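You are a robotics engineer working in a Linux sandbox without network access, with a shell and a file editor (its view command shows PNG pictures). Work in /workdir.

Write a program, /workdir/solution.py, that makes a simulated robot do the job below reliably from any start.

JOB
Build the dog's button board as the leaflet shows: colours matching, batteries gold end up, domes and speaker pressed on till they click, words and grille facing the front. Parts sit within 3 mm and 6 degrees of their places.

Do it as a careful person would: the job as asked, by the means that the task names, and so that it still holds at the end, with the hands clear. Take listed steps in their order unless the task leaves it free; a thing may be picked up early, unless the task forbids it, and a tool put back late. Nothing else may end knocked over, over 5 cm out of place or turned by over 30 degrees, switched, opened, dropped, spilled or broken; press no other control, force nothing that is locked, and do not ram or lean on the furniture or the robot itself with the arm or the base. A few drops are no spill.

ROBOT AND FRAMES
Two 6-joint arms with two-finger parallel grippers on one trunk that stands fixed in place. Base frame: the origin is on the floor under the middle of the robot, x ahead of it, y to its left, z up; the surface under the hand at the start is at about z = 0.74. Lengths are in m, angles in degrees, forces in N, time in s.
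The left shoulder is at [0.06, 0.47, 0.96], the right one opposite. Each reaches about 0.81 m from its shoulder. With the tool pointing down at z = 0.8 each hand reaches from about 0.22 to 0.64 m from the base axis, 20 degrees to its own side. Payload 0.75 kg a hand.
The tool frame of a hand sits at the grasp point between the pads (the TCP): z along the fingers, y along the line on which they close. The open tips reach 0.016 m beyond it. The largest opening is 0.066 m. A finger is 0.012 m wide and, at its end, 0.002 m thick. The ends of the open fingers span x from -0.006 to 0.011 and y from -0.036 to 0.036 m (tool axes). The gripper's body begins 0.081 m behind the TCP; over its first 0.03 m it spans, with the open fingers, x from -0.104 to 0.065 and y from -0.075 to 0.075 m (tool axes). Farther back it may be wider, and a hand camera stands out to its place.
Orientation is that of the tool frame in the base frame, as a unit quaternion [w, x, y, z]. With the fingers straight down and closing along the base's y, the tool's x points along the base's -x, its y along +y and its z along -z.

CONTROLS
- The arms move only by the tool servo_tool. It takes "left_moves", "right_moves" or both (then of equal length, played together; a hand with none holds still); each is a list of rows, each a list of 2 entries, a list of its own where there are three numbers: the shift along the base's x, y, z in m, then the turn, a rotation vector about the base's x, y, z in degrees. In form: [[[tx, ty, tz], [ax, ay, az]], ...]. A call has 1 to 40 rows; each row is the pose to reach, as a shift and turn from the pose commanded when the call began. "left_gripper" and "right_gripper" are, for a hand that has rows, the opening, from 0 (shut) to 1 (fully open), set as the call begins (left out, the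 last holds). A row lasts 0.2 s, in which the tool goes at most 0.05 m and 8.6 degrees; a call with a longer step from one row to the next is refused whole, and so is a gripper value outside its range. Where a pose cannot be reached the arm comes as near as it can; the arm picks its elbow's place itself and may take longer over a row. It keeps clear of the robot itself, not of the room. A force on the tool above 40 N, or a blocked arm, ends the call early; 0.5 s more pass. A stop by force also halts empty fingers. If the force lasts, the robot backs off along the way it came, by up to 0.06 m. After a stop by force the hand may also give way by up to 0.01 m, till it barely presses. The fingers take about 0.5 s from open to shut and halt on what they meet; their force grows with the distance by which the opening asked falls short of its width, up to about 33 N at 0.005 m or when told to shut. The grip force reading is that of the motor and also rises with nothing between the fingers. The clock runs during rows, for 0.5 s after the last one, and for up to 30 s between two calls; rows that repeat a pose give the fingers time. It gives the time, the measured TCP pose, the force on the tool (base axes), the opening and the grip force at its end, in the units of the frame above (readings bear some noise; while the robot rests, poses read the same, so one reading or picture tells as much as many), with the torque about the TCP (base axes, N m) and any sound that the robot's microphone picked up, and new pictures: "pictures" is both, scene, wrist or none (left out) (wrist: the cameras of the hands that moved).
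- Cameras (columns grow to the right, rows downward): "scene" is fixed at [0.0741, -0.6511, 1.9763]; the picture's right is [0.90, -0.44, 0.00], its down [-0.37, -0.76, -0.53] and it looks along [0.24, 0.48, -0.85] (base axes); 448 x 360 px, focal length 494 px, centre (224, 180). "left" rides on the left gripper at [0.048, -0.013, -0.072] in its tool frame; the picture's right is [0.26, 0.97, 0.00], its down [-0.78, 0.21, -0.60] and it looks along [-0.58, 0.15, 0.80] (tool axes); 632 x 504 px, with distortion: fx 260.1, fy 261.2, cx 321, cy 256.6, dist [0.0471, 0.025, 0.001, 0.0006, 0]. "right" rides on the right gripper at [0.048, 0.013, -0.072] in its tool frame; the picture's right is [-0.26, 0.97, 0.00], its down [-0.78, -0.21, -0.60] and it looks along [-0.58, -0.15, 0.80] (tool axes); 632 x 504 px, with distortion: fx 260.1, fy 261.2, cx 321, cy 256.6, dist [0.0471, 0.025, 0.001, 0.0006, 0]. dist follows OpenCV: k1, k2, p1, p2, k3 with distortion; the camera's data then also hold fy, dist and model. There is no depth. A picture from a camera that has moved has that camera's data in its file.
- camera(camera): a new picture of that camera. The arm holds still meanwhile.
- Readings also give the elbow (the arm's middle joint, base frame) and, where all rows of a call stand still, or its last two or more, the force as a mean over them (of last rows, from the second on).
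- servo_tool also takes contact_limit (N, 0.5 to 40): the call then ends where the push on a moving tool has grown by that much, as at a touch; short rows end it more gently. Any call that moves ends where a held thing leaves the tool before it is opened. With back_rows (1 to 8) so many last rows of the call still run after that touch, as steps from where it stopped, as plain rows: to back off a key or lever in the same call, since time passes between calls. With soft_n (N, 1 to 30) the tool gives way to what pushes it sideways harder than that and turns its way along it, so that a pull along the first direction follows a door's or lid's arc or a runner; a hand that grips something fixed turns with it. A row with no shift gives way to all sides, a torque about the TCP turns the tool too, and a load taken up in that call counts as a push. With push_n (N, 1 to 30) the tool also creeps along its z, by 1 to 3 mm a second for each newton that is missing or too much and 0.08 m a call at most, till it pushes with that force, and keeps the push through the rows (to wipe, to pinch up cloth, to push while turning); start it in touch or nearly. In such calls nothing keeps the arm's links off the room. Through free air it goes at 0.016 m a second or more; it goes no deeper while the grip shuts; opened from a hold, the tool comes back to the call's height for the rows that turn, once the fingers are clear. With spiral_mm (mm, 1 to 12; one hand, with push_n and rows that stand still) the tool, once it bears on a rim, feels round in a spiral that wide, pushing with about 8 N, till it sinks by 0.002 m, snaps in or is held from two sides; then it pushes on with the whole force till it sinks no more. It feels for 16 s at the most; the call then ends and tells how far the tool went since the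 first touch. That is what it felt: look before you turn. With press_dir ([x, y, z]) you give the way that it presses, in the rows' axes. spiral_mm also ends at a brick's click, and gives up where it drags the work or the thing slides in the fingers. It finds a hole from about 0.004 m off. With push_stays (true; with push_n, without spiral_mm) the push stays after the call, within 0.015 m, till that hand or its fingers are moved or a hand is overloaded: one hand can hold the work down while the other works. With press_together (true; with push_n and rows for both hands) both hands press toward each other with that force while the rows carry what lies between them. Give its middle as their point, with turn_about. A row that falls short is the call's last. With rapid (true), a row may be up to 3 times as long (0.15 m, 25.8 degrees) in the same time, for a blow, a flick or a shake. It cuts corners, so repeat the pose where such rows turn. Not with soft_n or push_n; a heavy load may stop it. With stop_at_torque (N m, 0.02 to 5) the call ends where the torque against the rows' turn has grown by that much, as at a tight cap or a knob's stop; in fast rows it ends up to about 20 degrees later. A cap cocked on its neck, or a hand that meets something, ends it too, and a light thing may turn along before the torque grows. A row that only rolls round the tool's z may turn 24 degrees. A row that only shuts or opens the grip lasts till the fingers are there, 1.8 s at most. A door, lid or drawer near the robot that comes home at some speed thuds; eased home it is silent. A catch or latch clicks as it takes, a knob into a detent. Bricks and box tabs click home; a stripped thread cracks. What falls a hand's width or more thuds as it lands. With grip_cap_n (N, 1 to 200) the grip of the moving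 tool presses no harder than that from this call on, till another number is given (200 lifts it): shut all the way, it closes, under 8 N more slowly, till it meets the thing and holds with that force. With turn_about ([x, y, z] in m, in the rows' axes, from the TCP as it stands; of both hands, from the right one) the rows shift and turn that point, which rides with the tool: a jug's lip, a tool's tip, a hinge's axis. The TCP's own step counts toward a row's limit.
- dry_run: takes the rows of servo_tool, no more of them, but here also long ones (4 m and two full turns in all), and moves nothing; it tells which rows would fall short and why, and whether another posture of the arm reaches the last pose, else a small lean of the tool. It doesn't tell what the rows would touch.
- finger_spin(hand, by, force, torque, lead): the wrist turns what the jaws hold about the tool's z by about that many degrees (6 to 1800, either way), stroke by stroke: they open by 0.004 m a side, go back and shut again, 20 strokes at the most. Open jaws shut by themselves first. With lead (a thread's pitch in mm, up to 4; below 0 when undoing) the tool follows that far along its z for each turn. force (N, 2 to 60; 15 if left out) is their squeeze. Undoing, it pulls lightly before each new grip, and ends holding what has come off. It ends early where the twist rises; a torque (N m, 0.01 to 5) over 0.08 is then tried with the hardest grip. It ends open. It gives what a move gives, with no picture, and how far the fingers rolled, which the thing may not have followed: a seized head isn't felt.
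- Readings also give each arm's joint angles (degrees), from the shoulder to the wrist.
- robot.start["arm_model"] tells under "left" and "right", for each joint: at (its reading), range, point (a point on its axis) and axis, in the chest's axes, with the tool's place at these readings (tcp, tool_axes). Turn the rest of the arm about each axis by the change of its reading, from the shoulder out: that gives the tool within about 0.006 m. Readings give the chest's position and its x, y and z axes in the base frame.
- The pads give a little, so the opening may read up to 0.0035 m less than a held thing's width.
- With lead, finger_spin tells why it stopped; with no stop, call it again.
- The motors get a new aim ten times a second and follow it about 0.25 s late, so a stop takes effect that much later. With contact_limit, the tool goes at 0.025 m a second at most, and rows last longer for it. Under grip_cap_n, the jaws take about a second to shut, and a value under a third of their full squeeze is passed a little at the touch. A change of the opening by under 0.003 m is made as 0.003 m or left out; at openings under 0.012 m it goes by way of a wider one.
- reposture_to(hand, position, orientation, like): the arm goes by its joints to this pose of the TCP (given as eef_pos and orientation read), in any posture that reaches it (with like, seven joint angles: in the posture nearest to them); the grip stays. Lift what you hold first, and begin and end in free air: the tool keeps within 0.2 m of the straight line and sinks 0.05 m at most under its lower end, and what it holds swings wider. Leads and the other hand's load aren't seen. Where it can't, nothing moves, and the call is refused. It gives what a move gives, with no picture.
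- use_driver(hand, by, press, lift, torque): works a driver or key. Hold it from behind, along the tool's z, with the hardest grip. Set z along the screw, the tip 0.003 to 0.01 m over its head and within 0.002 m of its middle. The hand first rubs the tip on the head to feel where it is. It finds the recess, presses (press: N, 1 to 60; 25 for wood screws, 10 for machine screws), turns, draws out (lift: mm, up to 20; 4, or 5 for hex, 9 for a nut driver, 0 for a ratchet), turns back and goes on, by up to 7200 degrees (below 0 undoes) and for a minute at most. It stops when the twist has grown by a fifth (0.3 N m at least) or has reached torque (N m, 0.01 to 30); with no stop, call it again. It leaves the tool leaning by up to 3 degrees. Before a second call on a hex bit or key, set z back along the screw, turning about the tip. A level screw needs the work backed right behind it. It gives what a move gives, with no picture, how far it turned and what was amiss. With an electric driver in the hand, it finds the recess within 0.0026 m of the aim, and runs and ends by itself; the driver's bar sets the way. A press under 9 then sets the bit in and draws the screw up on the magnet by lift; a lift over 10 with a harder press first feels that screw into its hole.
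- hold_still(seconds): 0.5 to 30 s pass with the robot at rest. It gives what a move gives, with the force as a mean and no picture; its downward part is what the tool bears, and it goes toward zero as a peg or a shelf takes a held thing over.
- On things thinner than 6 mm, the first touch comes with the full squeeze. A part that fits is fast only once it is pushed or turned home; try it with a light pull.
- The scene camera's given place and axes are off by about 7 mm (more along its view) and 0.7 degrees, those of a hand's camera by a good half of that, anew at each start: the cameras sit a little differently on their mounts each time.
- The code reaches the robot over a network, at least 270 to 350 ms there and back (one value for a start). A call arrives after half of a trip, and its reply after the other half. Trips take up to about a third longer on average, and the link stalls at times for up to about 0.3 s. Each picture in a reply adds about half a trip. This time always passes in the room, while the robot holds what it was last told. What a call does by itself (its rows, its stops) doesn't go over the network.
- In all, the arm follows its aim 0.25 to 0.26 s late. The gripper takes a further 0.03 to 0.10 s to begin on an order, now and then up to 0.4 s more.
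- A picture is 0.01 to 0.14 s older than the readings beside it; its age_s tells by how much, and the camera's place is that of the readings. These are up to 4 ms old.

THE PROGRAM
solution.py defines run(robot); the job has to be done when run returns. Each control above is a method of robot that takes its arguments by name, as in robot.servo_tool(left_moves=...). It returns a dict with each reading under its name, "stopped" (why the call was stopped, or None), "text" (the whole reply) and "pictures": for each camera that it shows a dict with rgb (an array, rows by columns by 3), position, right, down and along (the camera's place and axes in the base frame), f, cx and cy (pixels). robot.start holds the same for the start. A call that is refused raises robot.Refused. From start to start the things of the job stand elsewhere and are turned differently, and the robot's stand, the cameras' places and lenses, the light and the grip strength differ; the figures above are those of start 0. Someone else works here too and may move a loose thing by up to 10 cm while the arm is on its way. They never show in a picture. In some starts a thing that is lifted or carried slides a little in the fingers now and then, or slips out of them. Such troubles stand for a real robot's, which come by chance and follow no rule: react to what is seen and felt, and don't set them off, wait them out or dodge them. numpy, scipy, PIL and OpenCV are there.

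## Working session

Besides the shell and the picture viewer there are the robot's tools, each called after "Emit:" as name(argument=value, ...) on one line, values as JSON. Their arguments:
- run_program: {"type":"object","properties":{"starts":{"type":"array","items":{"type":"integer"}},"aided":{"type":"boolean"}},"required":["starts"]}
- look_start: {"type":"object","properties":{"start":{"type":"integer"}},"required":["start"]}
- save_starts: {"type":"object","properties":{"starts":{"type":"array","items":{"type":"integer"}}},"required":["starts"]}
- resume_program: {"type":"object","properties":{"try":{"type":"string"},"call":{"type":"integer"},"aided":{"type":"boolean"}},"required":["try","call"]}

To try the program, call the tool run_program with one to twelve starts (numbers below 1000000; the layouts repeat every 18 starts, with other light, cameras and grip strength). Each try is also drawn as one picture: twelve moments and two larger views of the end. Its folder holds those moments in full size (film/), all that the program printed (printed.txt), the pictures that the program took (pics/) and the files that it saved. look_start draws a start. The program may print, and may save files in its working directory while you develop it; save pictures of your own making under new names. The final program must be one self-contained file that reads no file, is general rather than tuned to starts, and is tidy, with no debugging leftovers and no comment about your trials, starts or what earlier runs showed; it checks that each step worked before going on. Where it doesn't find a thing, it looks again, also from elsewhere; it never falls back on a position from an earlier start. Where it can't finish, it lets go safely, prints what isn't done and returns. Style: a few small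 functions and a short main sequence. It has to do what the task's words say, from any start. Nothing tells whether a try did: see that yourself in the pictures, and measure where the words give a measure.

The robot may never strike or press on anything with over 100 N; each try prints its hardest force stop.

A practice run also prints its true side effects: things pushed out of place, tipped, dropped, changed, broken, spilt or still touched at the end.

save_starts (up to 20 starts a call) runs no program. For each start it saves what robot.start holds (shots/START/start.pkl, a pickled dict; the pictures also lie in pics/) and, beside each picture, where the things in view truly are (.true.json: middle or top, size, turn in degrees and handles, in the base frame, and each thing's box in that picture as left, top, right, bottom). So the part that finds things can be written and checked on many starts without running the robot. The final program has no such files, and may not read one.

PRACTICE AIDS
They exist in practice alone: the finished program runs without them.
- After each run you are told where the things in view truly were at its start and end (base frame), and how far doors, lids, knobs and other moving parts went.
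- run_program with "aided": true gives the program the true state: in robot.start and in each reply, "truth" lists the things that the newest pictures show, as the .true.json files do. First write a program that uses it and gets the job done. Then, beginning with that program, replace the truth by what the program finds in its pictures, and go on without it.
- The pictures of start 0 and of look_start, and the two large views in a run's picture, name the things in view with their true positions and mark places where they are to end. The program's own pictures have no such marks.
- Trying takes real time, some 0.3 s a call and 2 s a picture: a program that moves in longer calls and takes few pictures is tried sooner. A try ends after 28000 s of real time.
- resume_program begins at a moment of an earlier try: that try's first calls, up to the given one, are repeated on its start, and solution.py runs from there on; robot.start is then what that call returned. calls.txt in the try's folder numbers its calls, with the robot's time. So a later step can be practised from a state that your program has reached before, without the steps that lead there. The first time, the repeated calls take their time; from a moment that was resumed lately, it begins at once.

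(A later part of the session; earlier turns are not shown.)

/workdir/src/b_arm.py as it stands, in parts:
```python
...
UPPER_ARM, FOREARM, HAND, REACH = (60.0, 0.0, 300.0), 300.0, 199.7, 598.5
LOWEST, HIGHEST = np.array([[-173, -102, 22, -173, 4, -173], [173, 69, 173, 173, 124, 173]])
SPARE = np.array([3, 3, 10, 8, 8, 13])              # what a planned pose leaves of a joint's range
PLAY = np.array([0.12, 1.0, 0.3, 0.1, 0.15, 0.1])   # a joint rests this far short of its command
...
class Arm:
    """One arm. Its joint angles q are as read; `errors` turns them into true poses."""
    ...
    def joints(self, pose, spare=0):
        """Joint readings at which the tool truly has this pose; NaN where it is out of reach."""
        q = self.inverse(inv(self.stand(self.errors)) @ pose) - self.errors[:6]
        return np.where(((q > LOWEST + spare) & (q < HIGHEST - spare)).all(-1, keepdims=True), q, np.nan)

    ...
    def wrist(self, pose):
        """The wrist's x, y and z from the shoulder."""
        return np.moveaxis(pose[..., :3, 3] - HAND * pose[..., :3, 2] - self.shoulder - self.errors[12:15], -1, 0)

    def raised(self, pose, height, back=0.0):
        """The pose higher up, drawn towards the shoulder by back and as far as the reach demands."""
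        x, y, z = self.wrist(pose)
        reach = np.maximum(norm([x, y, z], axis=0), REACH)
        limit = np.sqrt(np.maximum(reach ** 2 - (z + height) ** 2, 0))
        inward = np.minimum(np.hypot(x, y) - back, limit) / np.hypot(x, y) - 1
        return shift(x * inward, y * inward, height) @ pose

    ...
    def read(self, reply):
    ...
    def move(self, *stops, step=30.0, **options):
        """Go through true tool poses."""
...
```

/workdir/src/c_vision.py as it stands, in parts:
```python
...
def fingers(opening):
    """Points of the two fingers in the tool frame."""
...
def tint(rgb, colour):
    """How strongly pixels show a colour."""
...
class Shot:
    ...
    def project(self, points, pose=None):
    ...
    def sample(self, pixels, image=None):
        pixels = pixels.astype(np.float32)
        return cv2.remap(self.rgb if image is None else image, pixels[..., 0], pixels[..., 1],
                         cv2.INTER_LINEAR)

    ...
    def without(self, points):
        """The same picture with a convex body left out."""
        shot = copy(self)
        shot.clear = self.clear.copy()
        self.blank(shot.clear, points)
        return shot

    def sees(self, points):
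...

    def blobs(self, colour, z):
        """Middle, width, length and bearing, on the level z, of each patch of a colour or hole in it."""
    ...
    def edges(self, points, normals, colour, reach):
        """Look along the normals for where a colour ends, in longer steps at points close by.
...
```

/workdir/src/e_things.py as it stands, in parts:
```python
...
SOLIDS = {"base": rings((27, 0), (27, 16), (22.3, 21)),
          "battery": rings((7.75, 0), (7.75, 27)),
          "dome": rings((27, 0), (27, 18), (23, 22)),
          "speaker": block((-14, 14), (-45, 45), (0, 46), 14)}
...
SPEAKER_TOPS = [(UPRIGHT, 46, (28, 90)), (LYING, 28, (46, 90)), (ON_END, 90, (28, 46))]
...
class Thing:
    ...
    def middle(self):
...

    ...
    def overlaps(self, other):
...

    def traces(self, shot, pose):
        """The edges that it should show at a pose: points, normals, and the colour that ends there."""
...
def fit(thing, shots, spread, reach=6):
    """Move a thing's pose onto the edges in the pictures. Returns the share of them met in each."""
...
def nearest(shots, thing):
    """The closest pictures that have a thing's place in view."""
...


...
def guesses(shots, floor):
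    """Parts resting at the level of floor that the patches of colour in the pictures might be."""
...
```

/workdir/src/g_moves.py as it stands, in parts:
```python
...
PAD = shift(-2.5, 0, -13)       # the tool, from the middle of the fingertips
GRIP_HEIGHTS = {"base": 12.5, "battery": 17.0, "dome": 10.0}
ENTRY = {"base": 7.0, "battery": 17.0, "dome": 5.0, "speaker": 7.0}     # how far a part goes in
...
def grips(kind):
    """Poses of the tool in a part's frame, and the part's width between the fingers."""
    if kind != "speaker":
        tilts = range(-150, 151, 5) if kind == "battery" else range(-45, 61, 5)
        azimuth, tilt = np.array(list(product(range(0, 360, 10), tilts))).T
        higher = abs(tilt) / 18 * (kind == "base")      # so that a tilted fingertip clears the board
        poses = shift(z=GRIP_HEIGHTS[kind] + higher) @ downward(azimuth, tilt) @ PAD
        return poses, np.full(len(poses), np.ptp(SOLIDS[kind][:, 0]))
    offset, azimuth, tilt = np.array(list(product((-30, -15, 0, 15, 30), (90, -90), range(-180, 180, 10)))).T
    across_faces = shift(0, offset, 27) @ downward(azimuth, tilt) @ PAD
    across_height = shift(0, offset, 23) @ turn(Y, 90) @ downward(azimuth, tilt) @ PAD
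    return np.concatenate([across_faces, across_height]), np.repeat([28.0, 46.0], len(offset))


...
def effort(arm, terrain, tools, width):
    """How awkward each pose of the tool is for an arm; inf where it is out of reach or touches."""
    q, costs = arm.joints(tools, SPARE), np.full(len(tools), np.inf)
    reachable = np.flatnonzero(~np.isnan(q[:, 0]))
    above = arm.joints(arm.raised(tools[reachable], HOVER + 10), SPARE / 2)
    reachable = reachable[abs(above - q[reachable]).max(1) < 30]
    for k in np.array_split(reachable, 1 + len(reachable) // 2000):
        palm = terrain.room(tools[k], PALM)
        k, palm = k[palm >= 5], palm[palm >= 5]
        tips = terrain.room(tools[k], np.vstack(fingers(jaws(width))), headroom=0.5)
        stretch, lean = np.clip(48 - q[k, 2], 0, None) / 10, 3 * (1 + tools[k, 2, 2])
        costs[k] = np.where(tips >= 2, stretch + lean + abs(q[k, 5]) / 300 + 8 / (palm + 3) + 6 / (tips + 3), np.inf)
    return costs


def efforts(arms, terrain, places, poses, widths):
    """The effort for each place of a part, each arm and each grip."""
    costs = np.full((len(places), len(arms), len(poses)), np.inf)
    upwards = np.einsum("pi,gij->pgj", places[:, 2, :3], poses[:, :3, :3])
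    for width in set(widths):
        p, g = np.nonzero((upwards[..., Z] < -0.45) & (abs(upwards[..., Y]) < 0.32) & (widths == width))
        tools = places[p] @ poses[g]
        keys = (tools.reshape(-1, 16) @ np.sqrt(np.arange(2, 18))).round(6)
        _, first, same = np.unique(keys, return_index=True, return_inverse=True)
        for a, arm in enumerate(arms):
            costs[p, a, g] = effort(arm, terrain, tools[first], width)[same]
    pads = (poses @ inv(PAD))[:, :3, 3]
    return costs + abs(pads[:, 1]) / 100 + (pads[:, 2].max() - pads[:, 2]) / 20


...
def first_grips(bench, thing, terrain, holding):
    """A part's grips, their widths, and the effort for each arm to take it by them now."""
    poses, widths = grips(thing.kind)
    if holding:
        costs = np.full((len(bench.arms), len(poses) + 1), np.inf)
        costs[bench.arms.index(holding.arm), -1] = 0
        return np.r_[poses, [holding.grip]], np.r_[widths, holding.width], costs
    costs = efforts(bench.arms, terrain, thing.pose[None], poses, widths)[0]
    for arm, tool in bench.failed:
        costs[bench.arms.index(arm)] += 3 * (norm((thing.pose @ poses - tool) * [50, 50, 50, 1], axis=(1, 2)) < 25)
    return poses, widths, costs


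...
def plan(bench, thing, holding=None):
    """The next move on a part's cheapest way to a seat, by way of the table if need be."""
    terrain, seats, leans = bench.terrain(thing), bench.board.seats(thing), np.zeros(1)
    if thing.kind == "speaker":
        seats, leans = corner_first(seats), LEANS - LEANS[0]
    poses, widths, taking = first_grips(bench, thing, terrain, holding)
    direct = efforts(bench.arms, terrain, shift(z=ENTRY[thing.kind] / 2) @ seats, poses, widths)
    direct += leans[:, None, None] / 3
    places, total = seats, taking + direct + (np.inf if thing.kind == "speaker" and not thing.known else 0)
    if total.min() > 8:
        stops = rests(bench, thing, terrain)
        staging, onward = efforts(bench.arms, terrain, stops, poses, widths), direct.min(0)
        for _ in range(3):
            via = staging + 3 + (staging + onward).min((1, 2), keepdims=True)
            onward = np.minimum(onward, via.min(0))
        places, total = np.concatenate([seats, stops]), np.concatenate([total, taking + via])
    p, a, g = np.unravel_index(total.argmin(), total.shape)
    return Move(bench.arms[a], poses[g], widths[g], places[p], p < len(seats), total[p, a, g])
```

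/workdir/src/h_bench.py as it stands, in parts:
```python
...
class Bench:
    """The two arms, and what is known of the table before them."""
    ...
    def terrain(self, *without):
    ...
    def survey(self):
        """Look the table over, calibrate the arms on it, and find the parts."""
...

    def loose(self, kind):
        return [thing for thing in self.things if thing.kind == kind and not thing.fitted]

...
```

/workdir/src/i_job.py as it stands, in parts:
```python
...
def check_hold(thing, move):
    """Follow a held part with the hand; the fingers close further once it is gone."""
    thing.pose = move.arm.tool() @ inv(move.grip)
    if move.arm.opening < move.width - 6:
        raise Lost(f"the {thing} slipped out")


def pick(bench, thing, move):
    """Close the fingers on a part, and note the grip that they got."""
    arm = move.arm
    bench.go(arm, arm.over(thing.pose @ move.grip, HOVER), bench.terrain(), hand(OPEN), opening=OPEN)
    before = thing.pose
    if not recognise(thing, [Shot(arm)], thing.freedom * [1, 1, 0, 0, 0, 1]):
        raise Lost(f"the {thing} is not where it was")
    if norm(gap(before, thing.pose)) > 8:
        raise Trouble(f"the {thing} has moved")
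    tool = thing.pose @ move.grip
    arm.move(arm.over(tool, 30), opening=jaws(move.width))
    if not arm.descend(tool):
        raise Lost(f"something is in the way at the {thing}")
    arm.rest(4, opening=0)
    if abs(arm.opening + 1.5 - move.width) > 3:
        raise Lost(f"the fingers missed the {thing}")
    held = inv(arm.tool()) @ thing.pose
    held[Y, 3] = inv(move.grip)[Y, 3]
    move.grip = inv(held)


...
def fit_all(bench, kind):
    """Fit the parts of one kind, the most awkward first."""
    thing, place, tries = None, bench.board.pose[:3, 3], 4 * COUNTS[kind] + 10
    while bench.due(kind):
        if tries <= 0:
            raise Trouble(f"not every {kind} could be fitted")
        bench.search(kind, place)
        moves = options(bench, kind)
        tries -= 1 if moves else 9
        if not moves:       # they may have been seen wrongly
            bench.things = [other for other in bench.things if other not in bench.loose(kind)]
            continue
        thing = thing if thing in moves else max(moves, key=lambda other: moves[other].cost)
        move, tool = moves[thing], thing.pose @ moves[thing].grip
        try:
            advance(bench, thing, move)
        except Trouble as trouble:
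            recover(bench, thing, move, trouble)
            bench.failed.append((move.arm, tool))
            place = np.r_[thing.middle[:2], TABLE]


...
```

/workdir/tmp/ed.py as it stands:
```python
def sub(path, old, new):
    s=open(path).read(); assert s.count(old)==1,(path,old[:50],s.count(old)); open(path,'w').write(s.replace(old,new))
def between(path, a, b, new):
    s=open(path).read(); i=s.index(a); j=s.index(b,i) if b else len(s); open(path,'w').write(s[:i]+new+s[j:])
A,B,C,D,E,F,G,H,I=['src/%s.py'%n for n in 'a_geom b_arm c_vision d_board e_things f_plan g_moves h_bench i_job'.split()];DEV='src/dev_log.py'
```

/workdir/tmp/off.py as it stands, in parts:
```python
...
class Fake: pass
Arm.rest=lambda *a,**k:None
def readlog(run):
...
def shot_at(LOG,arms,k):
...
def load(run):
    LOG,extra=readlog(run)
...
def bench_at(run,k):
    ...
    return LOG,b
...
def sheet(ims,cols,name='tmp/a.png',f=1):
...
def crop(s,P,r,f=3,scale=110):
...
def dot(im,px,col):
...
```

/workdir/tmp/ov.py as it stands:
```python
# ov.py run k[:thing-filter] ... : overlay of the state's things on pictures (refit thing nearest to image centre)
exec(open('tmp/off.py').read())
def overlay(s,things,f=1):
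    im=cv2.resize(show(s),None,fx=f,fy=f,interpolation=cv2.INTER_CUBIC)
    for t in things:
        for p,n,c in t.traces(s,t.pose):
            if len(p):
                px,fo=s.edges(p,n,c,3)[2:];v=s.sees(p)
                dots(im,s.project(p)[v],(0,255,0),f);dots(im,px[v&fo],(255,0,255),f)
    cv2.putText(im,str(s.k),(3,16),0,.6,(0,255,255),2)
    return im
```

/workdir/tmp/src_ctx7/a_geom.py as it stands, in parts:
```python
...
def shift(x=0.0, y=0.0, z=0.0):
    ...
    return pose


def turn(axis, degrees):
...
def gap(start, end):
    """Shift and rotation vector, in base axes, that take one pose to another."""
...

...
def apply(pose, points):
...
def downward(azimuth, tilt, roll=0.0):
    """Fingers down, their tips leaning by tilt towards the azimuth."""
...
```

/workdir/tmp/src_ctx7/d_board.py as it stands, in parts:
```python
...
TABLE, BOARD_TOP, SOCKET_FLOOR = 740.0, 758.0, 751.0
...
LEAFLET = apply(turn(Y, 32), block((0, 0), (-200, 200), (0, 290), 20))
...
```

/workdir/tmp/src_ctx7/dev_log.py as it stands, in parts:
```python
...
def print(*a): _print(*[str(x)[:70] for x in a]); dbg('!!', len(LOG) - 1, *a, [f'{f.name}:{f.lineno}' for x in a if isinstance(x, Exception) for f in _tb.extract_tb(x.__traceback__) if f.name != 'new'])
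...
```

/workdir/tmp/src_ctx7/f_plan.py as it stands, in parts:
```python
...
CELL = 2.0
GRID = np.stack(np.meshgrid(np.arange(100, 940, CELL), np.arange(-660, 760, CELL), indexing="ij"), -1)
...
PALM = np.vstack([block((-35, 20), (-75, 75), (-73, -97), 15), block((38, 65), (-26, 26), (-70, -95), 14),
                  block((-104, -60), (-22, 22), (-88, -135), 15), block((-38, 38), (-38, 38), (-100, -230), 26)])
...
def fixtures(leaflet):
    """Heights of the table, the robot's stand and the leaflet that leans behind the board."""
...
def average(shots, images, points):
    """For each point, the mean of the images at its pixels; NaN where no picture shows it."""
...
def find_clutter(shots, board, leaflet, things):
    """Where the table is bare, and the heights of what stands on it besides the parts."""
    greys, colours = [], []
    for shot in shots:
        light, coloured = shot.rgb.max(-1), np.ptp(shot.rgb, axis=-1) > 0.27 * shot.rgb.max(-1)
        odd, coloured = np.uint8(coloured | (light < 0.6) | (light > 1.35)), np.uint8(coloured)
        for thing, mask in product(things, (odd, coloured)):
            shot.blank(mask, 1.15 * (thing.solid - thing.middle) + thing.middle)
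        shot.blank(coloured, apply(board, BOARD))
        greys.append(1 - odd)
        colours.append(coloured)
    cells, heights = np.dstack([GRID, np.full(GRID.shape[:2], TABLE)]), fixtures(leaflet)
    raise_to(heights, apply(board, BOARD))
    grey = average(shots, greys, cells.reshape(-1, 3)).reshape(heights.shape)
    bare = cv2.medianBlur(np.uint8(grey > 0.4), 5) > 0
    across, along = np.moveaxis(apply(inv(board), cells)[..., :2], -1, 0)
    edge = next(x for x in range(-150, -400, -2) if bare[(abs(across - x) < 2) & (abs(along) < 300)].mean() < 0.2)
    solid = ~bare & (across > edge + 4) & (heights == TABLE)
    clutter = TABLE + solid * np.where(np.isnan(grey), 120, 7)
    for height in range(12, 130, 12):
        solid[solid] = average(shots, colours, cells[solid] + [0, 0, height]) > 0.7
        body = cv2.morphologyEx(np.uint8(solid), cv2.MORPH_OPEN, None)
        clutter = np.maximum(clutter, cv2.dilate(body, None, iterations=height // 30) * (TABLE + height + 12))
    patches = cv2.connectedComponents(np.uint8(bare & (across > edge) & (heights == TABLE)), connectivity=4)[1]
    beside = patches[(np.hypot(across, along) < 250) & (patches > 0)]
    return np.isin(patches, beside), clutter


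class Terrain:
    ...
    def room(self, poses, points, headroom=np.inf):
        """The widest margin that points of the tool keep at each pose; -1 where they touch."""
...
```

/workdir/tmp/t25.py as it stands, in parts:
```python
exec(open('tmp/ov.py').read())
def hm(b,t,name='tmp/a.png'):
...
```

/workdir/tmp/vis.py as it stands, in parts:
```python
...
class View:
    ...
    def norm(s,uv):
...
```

View /workdir/tmp/a.png

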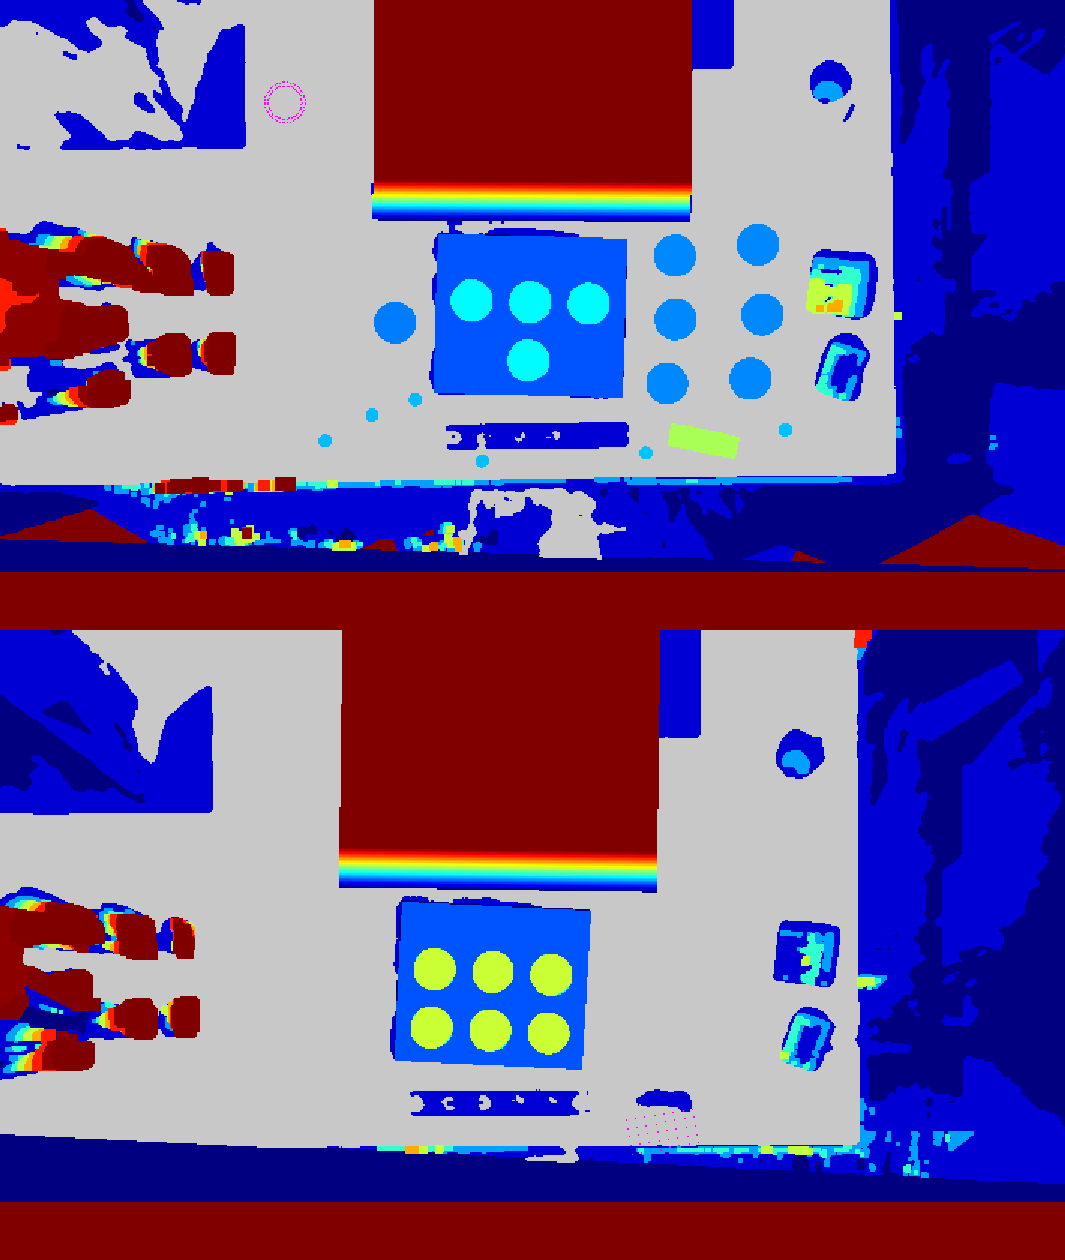

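```bash
cd /workdir; cat > tmp/t26.py <<'E'
exec(open('tmp/off.py').read())
LOG,b=bench_at('025_start16',240);t=[t for t in b.loose('base') if t.colour=='purple'][0];a=b.arms[0];T=b.terrain(t)
print(a.errors)
for az in (-20,-10,0):
  for tilt in (45,50,55,60):
    tool=t.pose@shift(z=12.5+tilt/18)@downward(az,tilt)@PAD
    print(az,tilt,norm(a.wrist(tool)).round(1),a.joints(tool),a.joints(a.raised(tool,55)),T.room(tool[None],PALM),T.room(tool[None],np.vstack(fingers(66)),.5),apply(tool,PALM)[:,2].min().round())
T=b.terrain(t);poses,w,tk=first_grips(b,t,T,None);print('take',[np.isfinite(x).sum() for x in tk],tk.min())
E
python3 tmp/t26.py
```

```text
[ 1.4 -0.2  0.4 -2.5  1.8  0.5  3.2 -4.7 -5.2  0.2  0.3  0.   1.1  2.1 -0.7 -0.1  0.1  0. ]
-20 45 606.4 [nan nan nan nan nan nan] [nan nan nan nan nan nan] [14.] [14.] 769.0
-20 50 595.6 [nan nan nan nan nan nan] [ -5.   67.7  35.4 -22.8  28.4  32.6] [14.] [14.] 761.0
-20 55 586.5 [nan nan nan nan nan nan] [ -4.7  65.1  43.5 -36.7  20.   46.5] [5.] [14.] 752.0
-20 60 579.1 [nan nan nan nan nan nan] [ -4.4  64.   49.  -59.8  14.8  69.6] [-1.] [14.] 743.0
-10 45 602.0 [nan nan nan nan nan nan] [nan nan nan nan nan nan] [14.] [14.] 769.0
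-10 50 590.7 [nan nan nan nan nan nan] [-7.7 65.7 39.5 -4.2 22.9  8.1] [9.] [14.] 761.0
-10 55 581.1 [nan nan nan nan nan nan] [-7.6 63.4 47.  -9.7 12.9 13.6] [2.] [14.] 752.0
-10 60 573.4 [nan nan nan nan nan nan] [ -7.5  62.4  52.2 -30.5   4.3  34.4] [-1.] [14.] 743.0
0 45 603.2 [nan nan nan nan nan nan] [nan nan nan nan nan nan] [14.] [14.] 769.0
0 50 592.0 [nan nan nan nan nan nan] [-10.4  66.2  38.5  18.4  24.4 -20.5] [14.] [14.] 761.0
0 55 582.5 [nan nan nan nan nan nan] [-10.6  63.9  46.1  29.5  15.  -31.7] [9.] [14.] 752.0
0 60 574.9 [nan nan nan nan nan nan] [-10.8  62.8  51.4  57.2   8.1 -59.4] [2.] [14.] 743.0
take [np.int64(0), np.int64(0)] inf
```

```bash
cd /workdir; python3 - <<'E'
exec(open('tmp/off.py').read())
LOG,_=readlog('025_start16')
m=LOG[0][2]['arm_model']['left']
print(m if not isinstance(m,dict) else {k:(v if k!='joints' else [j['range'] for j in v]) for k,v in m.items()})
mx=0
for r in glob.glob('runs/0[12]*/log.pkl'):
    try: LOG,_=pickle.load(open(r,'rb'))
    except Exception: continue
    R=Fake();R.start=LOG[0][2]
    try: arms=[Arm(R,s) for s in('left','right')]
    except Exception: continue
    m=0
    for n,kw,o in LOG[1:]:
        for a in arms:
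            if a.side+'_eef_pos' in o: a.read(o);m=max(m,a.q[1])
    print(r[5:-8],round(m,1),end='; ')
E
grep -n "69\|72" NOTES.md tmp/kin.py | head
```

```text
{'at': [51.9, 17.07, 0.0, 77.88, 0.21, 85.71, 51.61], 'range': [[-175.0, 175.0], [-104.0, 70.0], [0.0, 0.0], [2.0, 178.0], [-175.0, 175.0], [-105.0, 126.0], [-175.0, 175.0]], 'point': [[0.06, 0.47, -0.0481], [0.06, 0.47, 0.0], [0.06, 0.47, 0.0], [0.1495, 0.3559, 0.2693], [0.2724, 0.1991, 0.252], [0.3339, 0.1207, 0.2434], [0.3328, 0.1214, 0.1386]], 'axis': [[0.0, 0.0, -1.0], [0.7869, 0.617, 0.0], [0.0, 0.0, 0.0], [0.7869, 0.617, 0.0], [-0.6147, 0.784, 0.0864], [0.7867, 0.6173, -0.0037], [0.01, -0.0068, 0.9999]], 'slides': [False, False, False, False, False, False, False], 'tcp': [0.332, 0.122, 0.0437], 'tool_axes': [[-1.0, 0.004, 0.0092], [0.004, 1.0, 0.0068], [-0.0092, 0.0068, -0.9999]]}
022_start4 65.7; 010_start13 57.2; 018_start7 66.4; 022_start12 65.3; 010_start7 60.3; 018_start2 65.7; 024_start4 66.7; 012_start7 60.5; 011_start7 65.4; 010_start4 58.7; 017_start7 59.9; 019_start1 62.7; 010_start10 55.3; 025_start15 64.2; 018_start0 65.8; 018_start10 64.5; 010_start2 56.9; 012_start1 60.7; 021_start2 61.2; 017_start1 66.0; 020_start2 65.8; 010_start12 60.0; 015_start1 61.3; 025_start16 62.3; 020_start0 65.1; 010_start0 54.8; 016_start1 60.8; 025_start13 64.5; 021_start0 61.2; 013_start1 44.6; 025_start4 65.7; 023_start4 63.9; 
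```

```bash
cd /workdir; python3 - <<'E'
exec(open('tmp/ed.py').read())
sub(B,'[173, 69, 173, 173, 124, 173]','[173, 70, 173, 173, 124, 173]')
sub(B,'SPARE = np.array([3, 3, 10, 8, 8, 13])              #','SPARE = np.array([3, 1.2, 10, 8, 8, 13])            #')
between(G,'''        tilts = range(-150''','''        return poses, np.full(len(poses)''','''        ways = [(tilt, 0) for tilt in (range(-150, 151, 5) if kind == "battery" else range(-45, 56, 5))]
        ways += product((45, 50, 55), (7, 13) * (kind != "battery"))    # short of the middle, for far parts
        azimuth, tilt, short = np.array([(azimuth, *way) for azimuth in range(0, 360, 10) for way in ways]).T
        higher = abs(tilt) / 18 * (kind == "base")      # so that a tilted fingertip clears the board
        poses = turn(Z, azimuth) @ shift(-short, 0, GRIP_HEIGHTS[kind] + higher) @ downward(0, tilt) @ PAD
''')
sub(G,'''        stretch, lean = np.clip(48 - q[k, 2], 0, None) / 10, 3 * (1 + tools[k, 2, 2])
''','''        stretch = np.maximum(48 - q[k, 2], 0) / 10 + np.maximum(q[k, 1] - 65.5, 0)
        lean = 3 * (1 + tools[k, 2, 2])
''')
sub(G,'def efforts(arms, terrain, places, poses, widths):','def efforts(arms, terrain, kind, places, poses, widths):')
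sub(G,'''    return costs + abs(pads[:, 1]) / 100 + (pads[:, 2].max() - pads[:, 2]) / 20
''','''    off_middle = norm(pads[:, :2], axis=1) / (100 if kind == "speaker" else 4)
    return costs + off_middle + (pads[:, Z].max() - pads[:, Z]) / 20
''')
sub(G,'efforts(bench.arms, terrain, thing.pose[None]','efforts(bench.arms, terrain, thing.kind, thing.pose[None]')
sub(G,'efforts(bench.arms, terrain, shift(z=ENTRY','efforts(bench.arms, terrain, thing.kind, shift(z=ENTRY')
sub(G,'efforts(bench.arms, terrain, stops,','efforts(bench.arms, terrain, thing.kind, stops,')
sub(I,'abs(arm.opening + 1.5 - move.width) > 3:','not -6 < arm.opening - move.width < 1.5:')
sub(I,'arm.opening < move.width - 6:','arm.opening < move.width - 7:')
between(F,'    across, along = np.moveaxis(apply(inv(board), cells)','    clutter = TABLE + solid','''    from_board = GRID - board[:2, 3]
    rows = (bare * (abs(from_board[..., Y]) < 300)).sum(1) * CELL
    edge = GRID[(rows < 120) & (from_board[:, 0, X] < -150), 0, X].max(initial=0)       # the table's front
    solid = ~bare & (GRID[..., X] > edge + 16) & (heights == TABLE)
''')
between(F,'    patches = cv2.connectedComponents','    return np.isin','''    patches = cv2.connectedComponents(np.uint8(bare & (GRID[..., X] > edge + 4) & (heights == TABLE)), None, 4)[1]
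    beside = patches[(norm(from_board, axis=-1) < 250) & (patches > 0)]
''')
sub(H,'''    def loose(self, kind):
''','''    def doubt(self, kind):
        """Forget the loose parts of a kind, and the low clutter round them, which may have been seen wrongly."""
        for thing in self.loose(kind):
            self.things.remove(thing)
            low = (norm(GRID - thing.middle[:2], axis=-1) < 80) & (self.heights < TABLE + 40)
            self.heights[low] = fixtures(self.leaflet)[low]

    def loose(self, kind):
''')
sub(I,'''        if not moves:       # they may have been seen wrongly
            bench.things = [other for other in bench.things if other not in bench.loose(kind)]
''','''        if not moves:
            bench.doubt(kind)
''')
E
cat > tmp/t27.py <<'E'
exec(open('tmp/t25.py').read().split("if __name__")[0])
ims=[]
for run in sys.argv[1:]:
    LOG,extra=readlog(run);k0=[k for k in range(1,200) if LOG[k][2].get('pictures')][34];LOG,b=bench_at(run,extra['states'][0]['k'])
    S=[shot_at(LOG,b.arms,k).without(apply(b.leaflet,LEAFLET)) for k in range(1,k0+1) if LOG[k][2].get('pictures')][1:]
    b.bare,c=find_clutter(S,b.board.pose,b.leaflet,b.things);b.heights=np.maximum(c,fixtures(b.leaflet))
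    t=b.loose('speaker')[0];ims.append(cv2.resize(hm(b,t),None,fx=.66,fy=.66,interpolation=cv2.INTER_AREA));b.things=[t];m=plan(b,t);print(run,m.cost,m.final)
sheet(ims,2)
LOG,b=bench_at('025_start16',240);t=[t for t in b.loose('base') if t.colour=='purple'][0]
m=plan(b,t);print(m.cost,m.final,m.arm.side,m.arm.joints(t.pose@m.grip),m.grip[:3,2],(m.grip@inv(PAD))[:3,3])
E
python3 tmp/t27.py 025_start15 025_start16 025_start4 025_start13 022_start12 018_start7
```

```text
Traceback (most recent call last):
  File "/workdir/tmp/t27.py", line 7, in <module>
    t=b.loose('speaker')[0];ims.append(cv2.resize(hm(b,t),None,fx=.66,fy=.66,interpolation=cv2.INTER_AREA));b.things=[t];m=plan(b,t);print(run,m.cost,m.final)
      ~~~~~~~~~~~~~~~~~~^^^
IndexError: list index out of range
```

View /workdir/tmp/a.png

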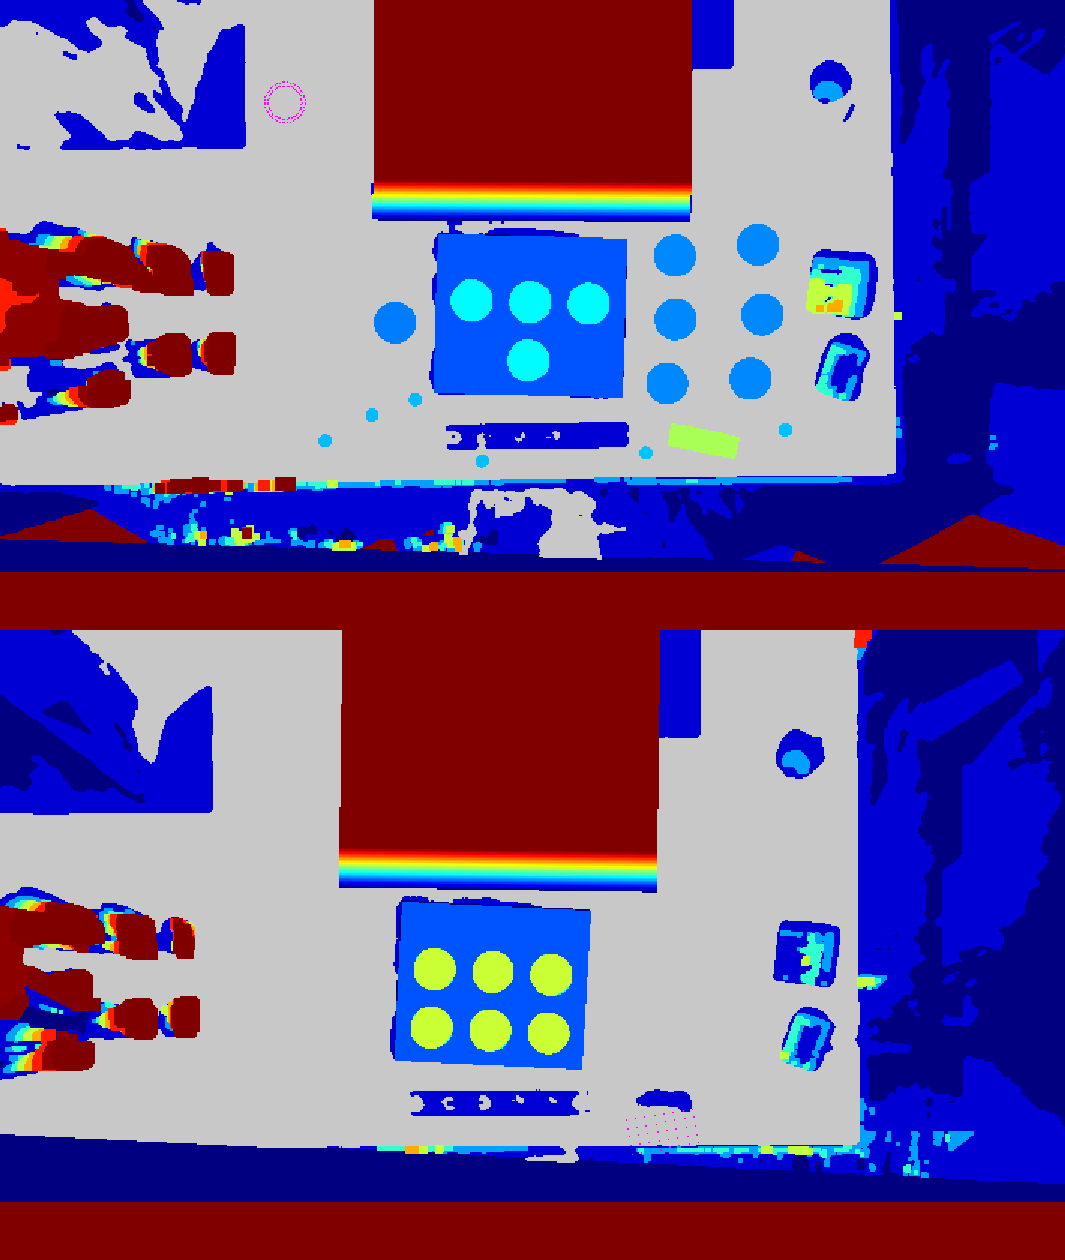

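```bash
cd /workdir; grep -h "update" runs/025_start15/dbg.txt | cut -c1-200; cat > tmp/t28.py <<'E'
exec(open('tmp/ov.py').read())
run='025_start15'
LOG,b=bench_at(run,700);t=b.loose('speaker')[0]
S=[shot_at(LOG,b.arms,k).without(apply(b.leaflet,LEAFLET)) for k in range(1,75) if LOG[k][2].get('pictures')][1:]
N=nearest(S,t);print(t.middle,[s.k for s in N],fit(t,N,t.freedom),t.middle)
for g in guesses(S,TABLE):
    if g.kind=='speaker' and norm(g.middle-t.middle)<60: n=nearest(S,g);print(g.middle,g.pose[2,:3],fit(g,n,g.freedom),g.middle)
ims=[]
for s in N:
    im,f=crop(s,t.middle,75,3)
    for p,n,c in t.traces(s,t.pose):
        px,fo=s.edges(p,n,c,3)[2:];v=s.sees(p);dot(im,f(s.project(p)[v]),(0,255,0));dot(im,f(px[v&fo]),(255,0,255))
    ims.append(im)
sheet(ims,3)
E
python3 tmp/t28.py
```

```text
  update 74 34 [6, 6, 6, 0] [] cpu 40
  update 577 4 [6, 6, 6, 1] [('white speaker', array([ 271.7, -122.7,  754. ]), np.float64(0.0))] cpu 66
  update 855 4 [6, 6, 6, 0] [] cpu 79
  update 904 24 [6, 6, 6, 1] [('white speaker', array([ 271.3, -122.5,  754. ]), np.float64(0.0))] cpu 86
[ 271.7 -122.7  754. ] [64, 60, 62, 21] [0.5 0.2 0.4 0.1] [ 270.6 -128.5  754. ]
[ 310.1 -116.4  763. ] [0. 0. 1.] [0.7 0.7 1.  0.5] [ 309.8 -115.7  763. ]
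```

View /workdir/tmp/a.png

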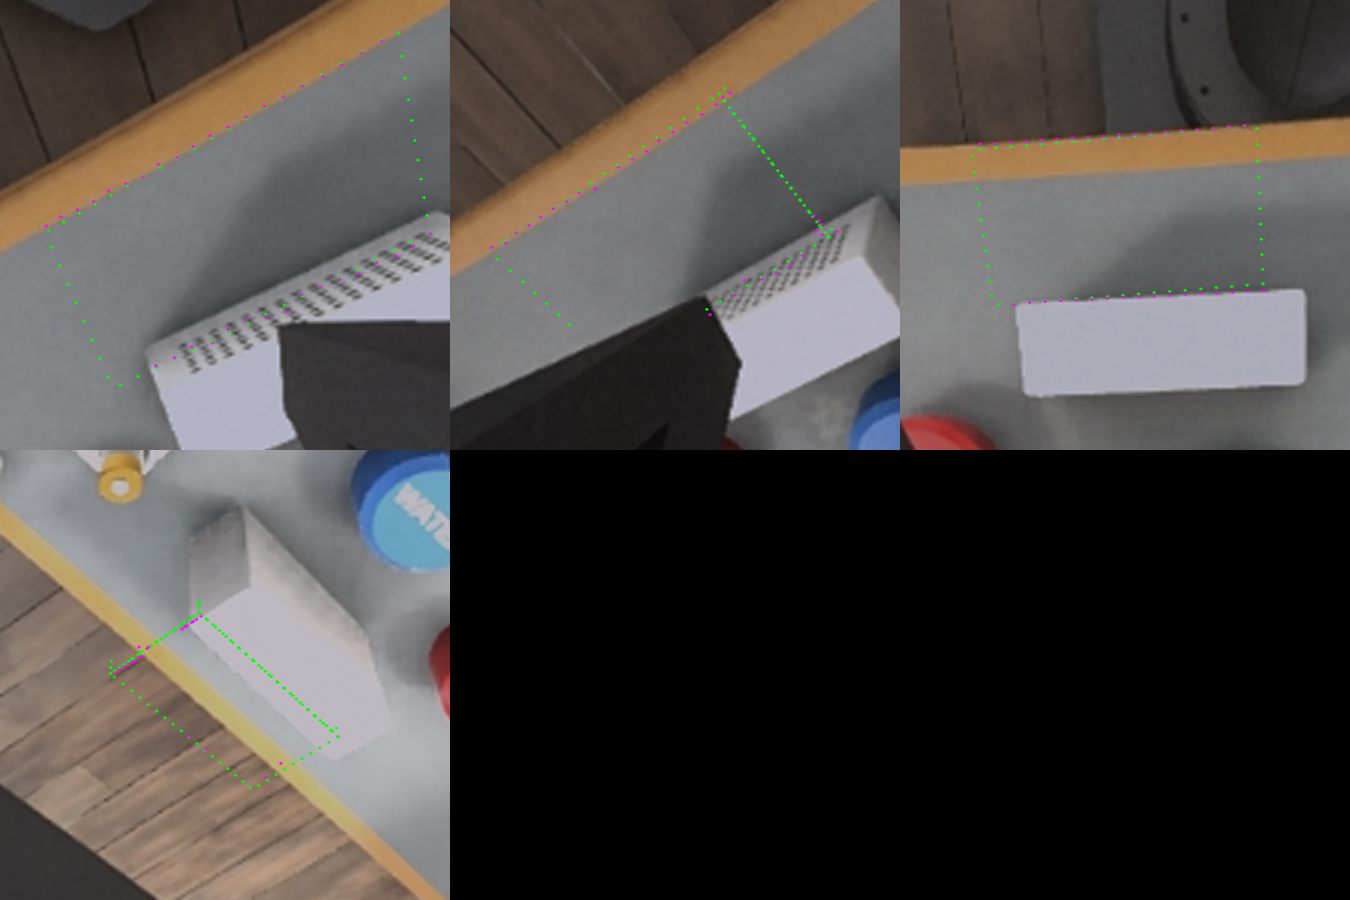

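```bash
cd /workdir; cat > tmp/t29.py <<'E'
exec(open('tmp/ov.py').read())
run='025_start15'
LOG,b=bench_at(run,74)
S=[shot_at(LOG,b.arms,k).without(apply(b.leaflet,LEAFLET)) for k in range(1,75) if LOG[k][2].get('pictures')][1:]
P=np.array([310,-116,786.])
for s in S:
    if s.sees(P[None])[0]:
        print(s.k,s.sample(s.project(P[None])[None])[0,0].round(2),[(m,round(a),round(w)) for m,a,w,y in s.blobs('white',786) if norm(m-P)<40])
for g in guesses(S,TABLE):
    if g.kind=='speaker': n=nearest(S,g);print(g.middle,g.pose[2,:3],[s.k for s in n],fit(g,n,g.freedom).round(2),g.middle,[str(t) for t in b.things if g.overlaps(t)])
for k in range(75,600):
    o=LOG[k][2]
    T=[t for t in o.get('truth') or [] if 'speaker' in t['name']]
    if T and o.get('pictures'): print(k,T[0]['centre'],end='; ')
E
python3 tmp/t29.py | cut -c1-1500; grep -n "^##" runs/025_start15/dbg.txt | sed -n 13,20p | cut -c1-150
```

```text
21 [1.7 1.7 1.8] [(array([314.2, -94.9, 786. ]), 59, 232)]
60 [1.6 1.6 1.8] [(array([ 306.6, -103.9,  786. ]), 33, 74)]
62 [1.6 1.6 1.7] [(array([ 310.1, -116.4,  786. ]), 28, 89)]
[497.4 -31.9 785. ] [0. 1. 0.] [54, 48, 46, 56, 72, 21, 7, 17, 15] [0. 0. 0. 0. 0. 0. 0. 0.] [497.8 -29.9 785. ] []
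[452.7  -5.4 763. ] [0. 0. 1.] [48, 54, 46, 50, 11, 56, 21, 7, 42] [0. 0. 0. 0. 0. 0. 0. 0.] [452.7  -5.4 763. ] []
[455.1 -29.5 754. ] [1. 0. 0.] [54, 46, 11, 56, 7, 44, 13, 62, 17] [0. 0. 0. 0. 0. 0. 0. 0. 0.] [455.1 -29.5 754. ] []
[ 475.5 -103.   785. ] [0. 1. 0.] [70, 72, 50, 7, 68, 62, 60, 66, 17] [0. 0. 0. 0. 0. 0. 0. 0.] [ 476.1 -103.   785. ] ['orange dome']
[534.8 -18.6 785. ] [0. 1. 0.] [54, 48, 21, 72, 17, 15, 19, 13, 62] [0. 0. 0. 0. 0. 0. 0.] [534.6 -17.4 785. ] []
[ 584.8 -132.7  754. ] [1. 0. 0.] [72, 70, 21, 46, 62, 66, 17, 15, 64] [0. 0. 0. 0. 0. 0. 0. 0. 0.] [ 583.2 -132.6  754. ] []
[443.8   2.  785. ] [0. 1. 0.] [48, 46, 54, 50, 11, 56, 21, 7, 42] [0. 0. 0. 0. 0. 0. 0. 0. 0.] [443.8   2.  785. ] []
[379.3 -31.9 754. ] [1. 0. 0.] [50, 54, 9, 7, 42, 70, 21, 60, 62] [0. 0. 0. 0. 0. 0. 0. 0. 0.] [379.3 -31.9 754. ] []
[1372.8  438.3  763. ] [0. 0. 1.] [37, 25] [0. 0.] [1382.6  442.1  763. ] []
[888.  347.1 785. ] [0. 1. 0.] [37, 39, 29, 25] [0.3 0.3 0.3 0.2] [884.3 350.  785. ] []
[290.2 -48.4 785. ] [0. 1. 0.] [44, 60, 64, 62, 56, 21, 23] [0. 0. 0. 0. 0. 0.] [289.4 -49.1 785. ] []
[514.7 234.  763. ] [0. 0. 1.] [19, 13, 11, 37, 9, 48, 52, 27, 25] [0. 0. 0. 0. 0. 0. 0. 0.] [514.7 234.  763. ] []
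[533.  260.2 754. ] [1. 0. 0.] [19, 35, 13, 37, 11, 9, 33, 27, 39] [0. 0. 0. 0. 0. 0. 0. 0. 0.] [535.7 261.7 754. ] []
[ 384.  1003.2  763. ] [0. 0. 1.] [52, 54] [0.7 0.4] [386.9 997.8 763. ] []
[332.5 125.5 763. ] [0. 0. 1.] [9, 44, 42, 15, 23, 56, 52, 25, 7] [0. 0. 0. 0. 0. 0. 0. 0. 0.] [332.1 122.8 763. ] []
[290.  -79.4 785. ] [0. 1. 0.] [44, 60, 64, 62, 21] [0.1 0.3 0.2 0.  0.4] [290.5 -79.6 785. ] []
[ 310.1 -116.4  763. ] [0. 0. 1.] [60, 44, 62, 21] [0.7 0.7 1.  0.5] [ 309.8 -115.7  763. ] []
[1034.9 -212.5  785. ] [0. 1. 0.] [72, 64, 60] [0.4 0.5] [1034.1 -215.1  785. ] []
332:## drawn 526 [466.4 103.9 739.9] [0. 0. 0. 0. 0. 0.]
333:## 526 green dome out right (482,-207) az102 t0 J3 81 -> (309,-54) az60 t0 J3 84 stage 6.6 lean 0.0 cpu 62
346:## 557 green dome out left (308,-57) az-70 t5 J3 52 -> (411,184) az-43 t5 J3 98 FINAL 1.7 lean 0.0 cpu 63
352:## 577 red dome out right (355,-207) az140 t-5 J3 110 -> (391,-46) az80 t-5 J3 59 stage 7.0 lean 0.0 cpu 67
365:## 608 red dome out left (391,-48) az-90 t15 J3 49 -> (487,181) az-33 t15 J3 91 FINAL 2.0 lean 0.0 cpu 68
383:## 644 yellow dome out right (597,-196) az14 t40 J3 86 -> (481,98) az57 t40 J3 44 FINAL 3.7 lean 0.0 cpu 69
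401:## 683 orange dome out right (464,-122) az50 t30 J3 99 -> (403,103) az47 t30 J3 49 FINAL 2.6 lean 0.0 cpu 70
419:## 719 blue dome out right (382,-113) az56 t25 J3 109 -> (478,22) az47 t25 J3 54 FINAL 2.3 lean 0.0 cpu 71
```

```bash
cd /workdir; cat > tmp/rp.py <<'E'
# replay a logged run against the current source
_rest=None
src=open('tmp/ov.py').read().replace("exec(open('tmp/off.py').read())",open('tmp/off.py').read().replace("Arm.rest=lambda *a,**k:None",""))
exec(src)
class Replay:
    class Refused(Exception): pass
    def __init__(s,run): s.LOG,s.extra=readlog(run);s.start=s.LOG[0][2];s.k=0
    def __getattr__(s,n):
        def f(**kw):
            s.k+=1;m,kw0,o=s.LOG[s.k];assert m==n and ('pictures' in kw)==('pictures' in kw0),(s.k,m,n)
            o=dict(o);o['pictures']={c:{**p,'rgb':cv2.imdecode(p['rgb'],1)} for c,p in o['pictures'].items()};return o
        return f
E
cat > tmp/t30.py <<'E'
exec(open('tmp/rp.py').read())
r=Replay('025_start15');b=Bench(r)
f0=fit
def fit(t,S,*a):
    p=t.pose;s=f0(t,S,*a)
    if getattr(t,'kind','')=='speaker' and len(s) and s.max()>.45: print(r.k,t.middle,t.pose[2,:3],(s*100).round(),gap(p,t.pose))
    return s
g0=guesses
def guesses(S,floor):
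    G=list(g0(S,floor));print('guesses',floor,[g.middle for g in G if g.kind=='speaker' and norm(g.middle[:2]-[310,-116])<40]);return G
b.survey();print([sum(t.kind==k for t in b.things) for k in SOLIDS])
E
python3 tmp/t30.py
```

```text
guesses 740.0 [array([ 310.2, -116.2,  763. ])]
74 [ 384.4 1007.4  763. ] [0. 0. 1.] [73. 30.] [-0.6 -8.7  0.   0.   0.  -4.3]
74 [288.7 -76.1 785. ] [0. 1. 0.] [ 4. 49. 23.  4. 15.] [-2.6 -1.6  0.  -0.   0.  -3.9]
74 [ 310.  -115.7  763. ] [0. 0. 1.] [ 34.  50.  71. 100.  43.] [-0.2  0.5  0.   0.   0.   0.1]
74 [1036.1 -215.1  785. ] [0. 1. 0.] [36. 53.] [ 0.8 -5.4  0.   0.   0.   7. ]
guesses 755.0 []
guesses 770.0 []
guesses 740.0 [array([ 310.1, -116.5,  763. ])]
74 [386.  998.1 763. ] [0. 0. 1.] [73. 30.] [-0.6 -8.5  0.   0.   0.  -4.5]
74 [289.6 -76.2 785. ] [0. 1. 0.] [ 2. 56. 22.  2. 29.] [-0.8 -1.7  0.   0.  -0.  -1.7]
74 [ 309.8 -115.9  763. ] [0. 0. 1.] [ 30.  51.  71. 100.  48.] [-0.3  0.6  0.   0.   0.   0.1]
74 [1034.8 -215.1  785. ] [0. 1. 0.] [38. 52.] [ 0.9 -4.9  0.   0.   0.   6.3]
[6, 6, 6, 0]
```

```bash
cd /workdir; cat > tmp/t31.py <<'E'
exec(open('tmp/ov.py').read())
def sweep(shots,floor,thr):
    whites=[tint(s.rgb,'white')>1.35 for s in shots]
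    for way,height,size in SPEAKER_TOPS:
        cells=np.dstack([GRID,np.full(GRID.shape[:2],floor+height)])
        top=average(shots,whites,cells.reshape(-1,3)).reshape(GRID.shape[:2])
        for th in thr:
          for c in cv2.findContours(np.uint8(top>th),cv2.RETR_LIST,cv2.CHAIN_APPROX_SIMPLE)[0]:
            m,(a,b),ang=cv2.minAreaRect(np.float32(GRID[c[:,0,1],c[:,0,0]]))
            yield th,height,np.array(m),np.sort([a,b])-size
for run in sys.argv[1:]:
    LOG,extra=readlog(run);k0=[k for k in range(1,200) if LOG[k][2].get('pictures')][34];LOG,b=bench_at(run,extra['states'][0]['k'])
    S=[shot_at(LOG,b.arms,k).without(apply(b.leaflet,LEAFLET)) for k in range(1,k0+1) if LOG[k][2].get('pictures')][1:]
    sp=b.loose('speaker');P=sp[0].middle if sp else np.array([310,-116,763])
    t0=time.time();G=list(sweep(S,TABLE,(.5,.75)))
    print(run,P,round(time.time()-t0),'blobs',sum(g.kind=='speaker' and norm(g.middle-P)<6 for g in guesses(S,TABLE)),'n',sum((abs(g[3])<10).all() for g in G),[(g[0],g[2]-P[:2],g[3]) for g in G if norm(g[2]-P[:2])<30 and abs(g[1]-2*(P[2]-740))<3])
E
(python3 tmp/t31.py 025_start15 025_start16 025_start4 025_start13 022_start12 & python3 tmp/t31.py 018_start7 018_start0 018_start10 018_start2 017_start1; wait) 2>&1 | sed 's/array//g'
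```

```text
025_start15 [ 310 -116  763] 5 blobs 1 n 3 [(0.5, ([-16.,  14.]), ([-25.2, -87.2])), (0.5, ([-16.,  -0.]), ([-25.2, -87.2])), (0.5, ([-18.,   8.]), ([-25.2, -87.2])), (0.5, ([-21., -10.]), ([-28., -88.])), (0.5, ([-22., -20.]), ([-28., -90.])), (0.5, ([-4.,  1.]), ([ 8., -0.])), (0.75, ([  4., -16.]), ([-25.2, -87.2])), (0.75, ([  0., -14.]), ([-22.3, -84.3])), (0.75, ([ -6., -14.]), ([-25.2, -87.2])), (0.75, ([-2.,  0.]), ([ 0., -2.]))]
025_start16 [ 351.2 -178.2  763. ] 4 blobs 3 n 7 [(0.5, ([-0.7, -0.6]), ([1.7, 1.3])), (0.75, ([ 0.4, -0.1]), ([-0.1, -1.3]))]
025_start4 [ 406.4 -114.5  763. ] 4 blobs 2 n 6 [(0.5, ([-1.6, -0. ]), ([2.9, 0.2])), (0.75, ([-0. ,  0.5]), ([-0.9, -1. ]))]
025_start13 [ 342.5 -167.1  754. ] 4 blobs 4 n 6 [(0.5, ([-0.2,  0.3]), ([0. , 0.4])), (0.75, ([-0.2,  0.2]), ([-0.5, -0.6]))]
022_start12 [340.  -76.6 763. ] 5 blobs 3 n 8 [(0.5, ([-2.2, -0.8]), ([4.1, 3.1])), (0.75, ([-0.3, -0. ]), ([ 0.2, -0.8]))]
018_start7 [339.8 -60.3 763. ] 5 blobs 3 n 3 [(0.5, ([-0.4, -0. ]), ([ 0.6, -0.2])), (0.75, ([-0.5, -0.1]), ([-0.8, -0.7]))]
018_start0 [ 344.8 -275.6  754. ] 4 blobs 5 n 3 [(0.5, ([0. , 0.2]), ([-0. , -0.3])), (0.75, ([-0.3,  0.1]), ([-0.7, -1.7]))]
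018_start10 [ 338.2 -191.7  763. ] 4 blobs 3 n 6 [(0.5, ([-3.2,  0.7]), ([6., 0.])), (0.75, ([  9.8, -12.3]), ([-25.2, -87.2])), (0.75, ([-0.2, -0.3]), ([ 0., -2.]))]
018_start2 [ 337.6 -109.   754. ] 4 blobs 4 n 11 [(0.5, ([-1.1, -0.6]), ([3.3, 0. ])), (0.75, ([-0.1,  0.1]), ([-0.9, -1.2]))]
017_start1 [359.9 -56.5 763. ] 4 blobs 3 n 5 [(0.5, ([-15.9,  -9.5]), ([-25.2, -87.2])), (0.5, ([-19.9,  20.5]), ([-28., -90.])), (0.5, ([-3.9, -0.5]), ([8., 0.])), (0.5, ([-21.9, -13.5]), ([-28., -90.])), (0.75, ([-1. ,  0.1]), ([ 0.7, -1.6]))]
```

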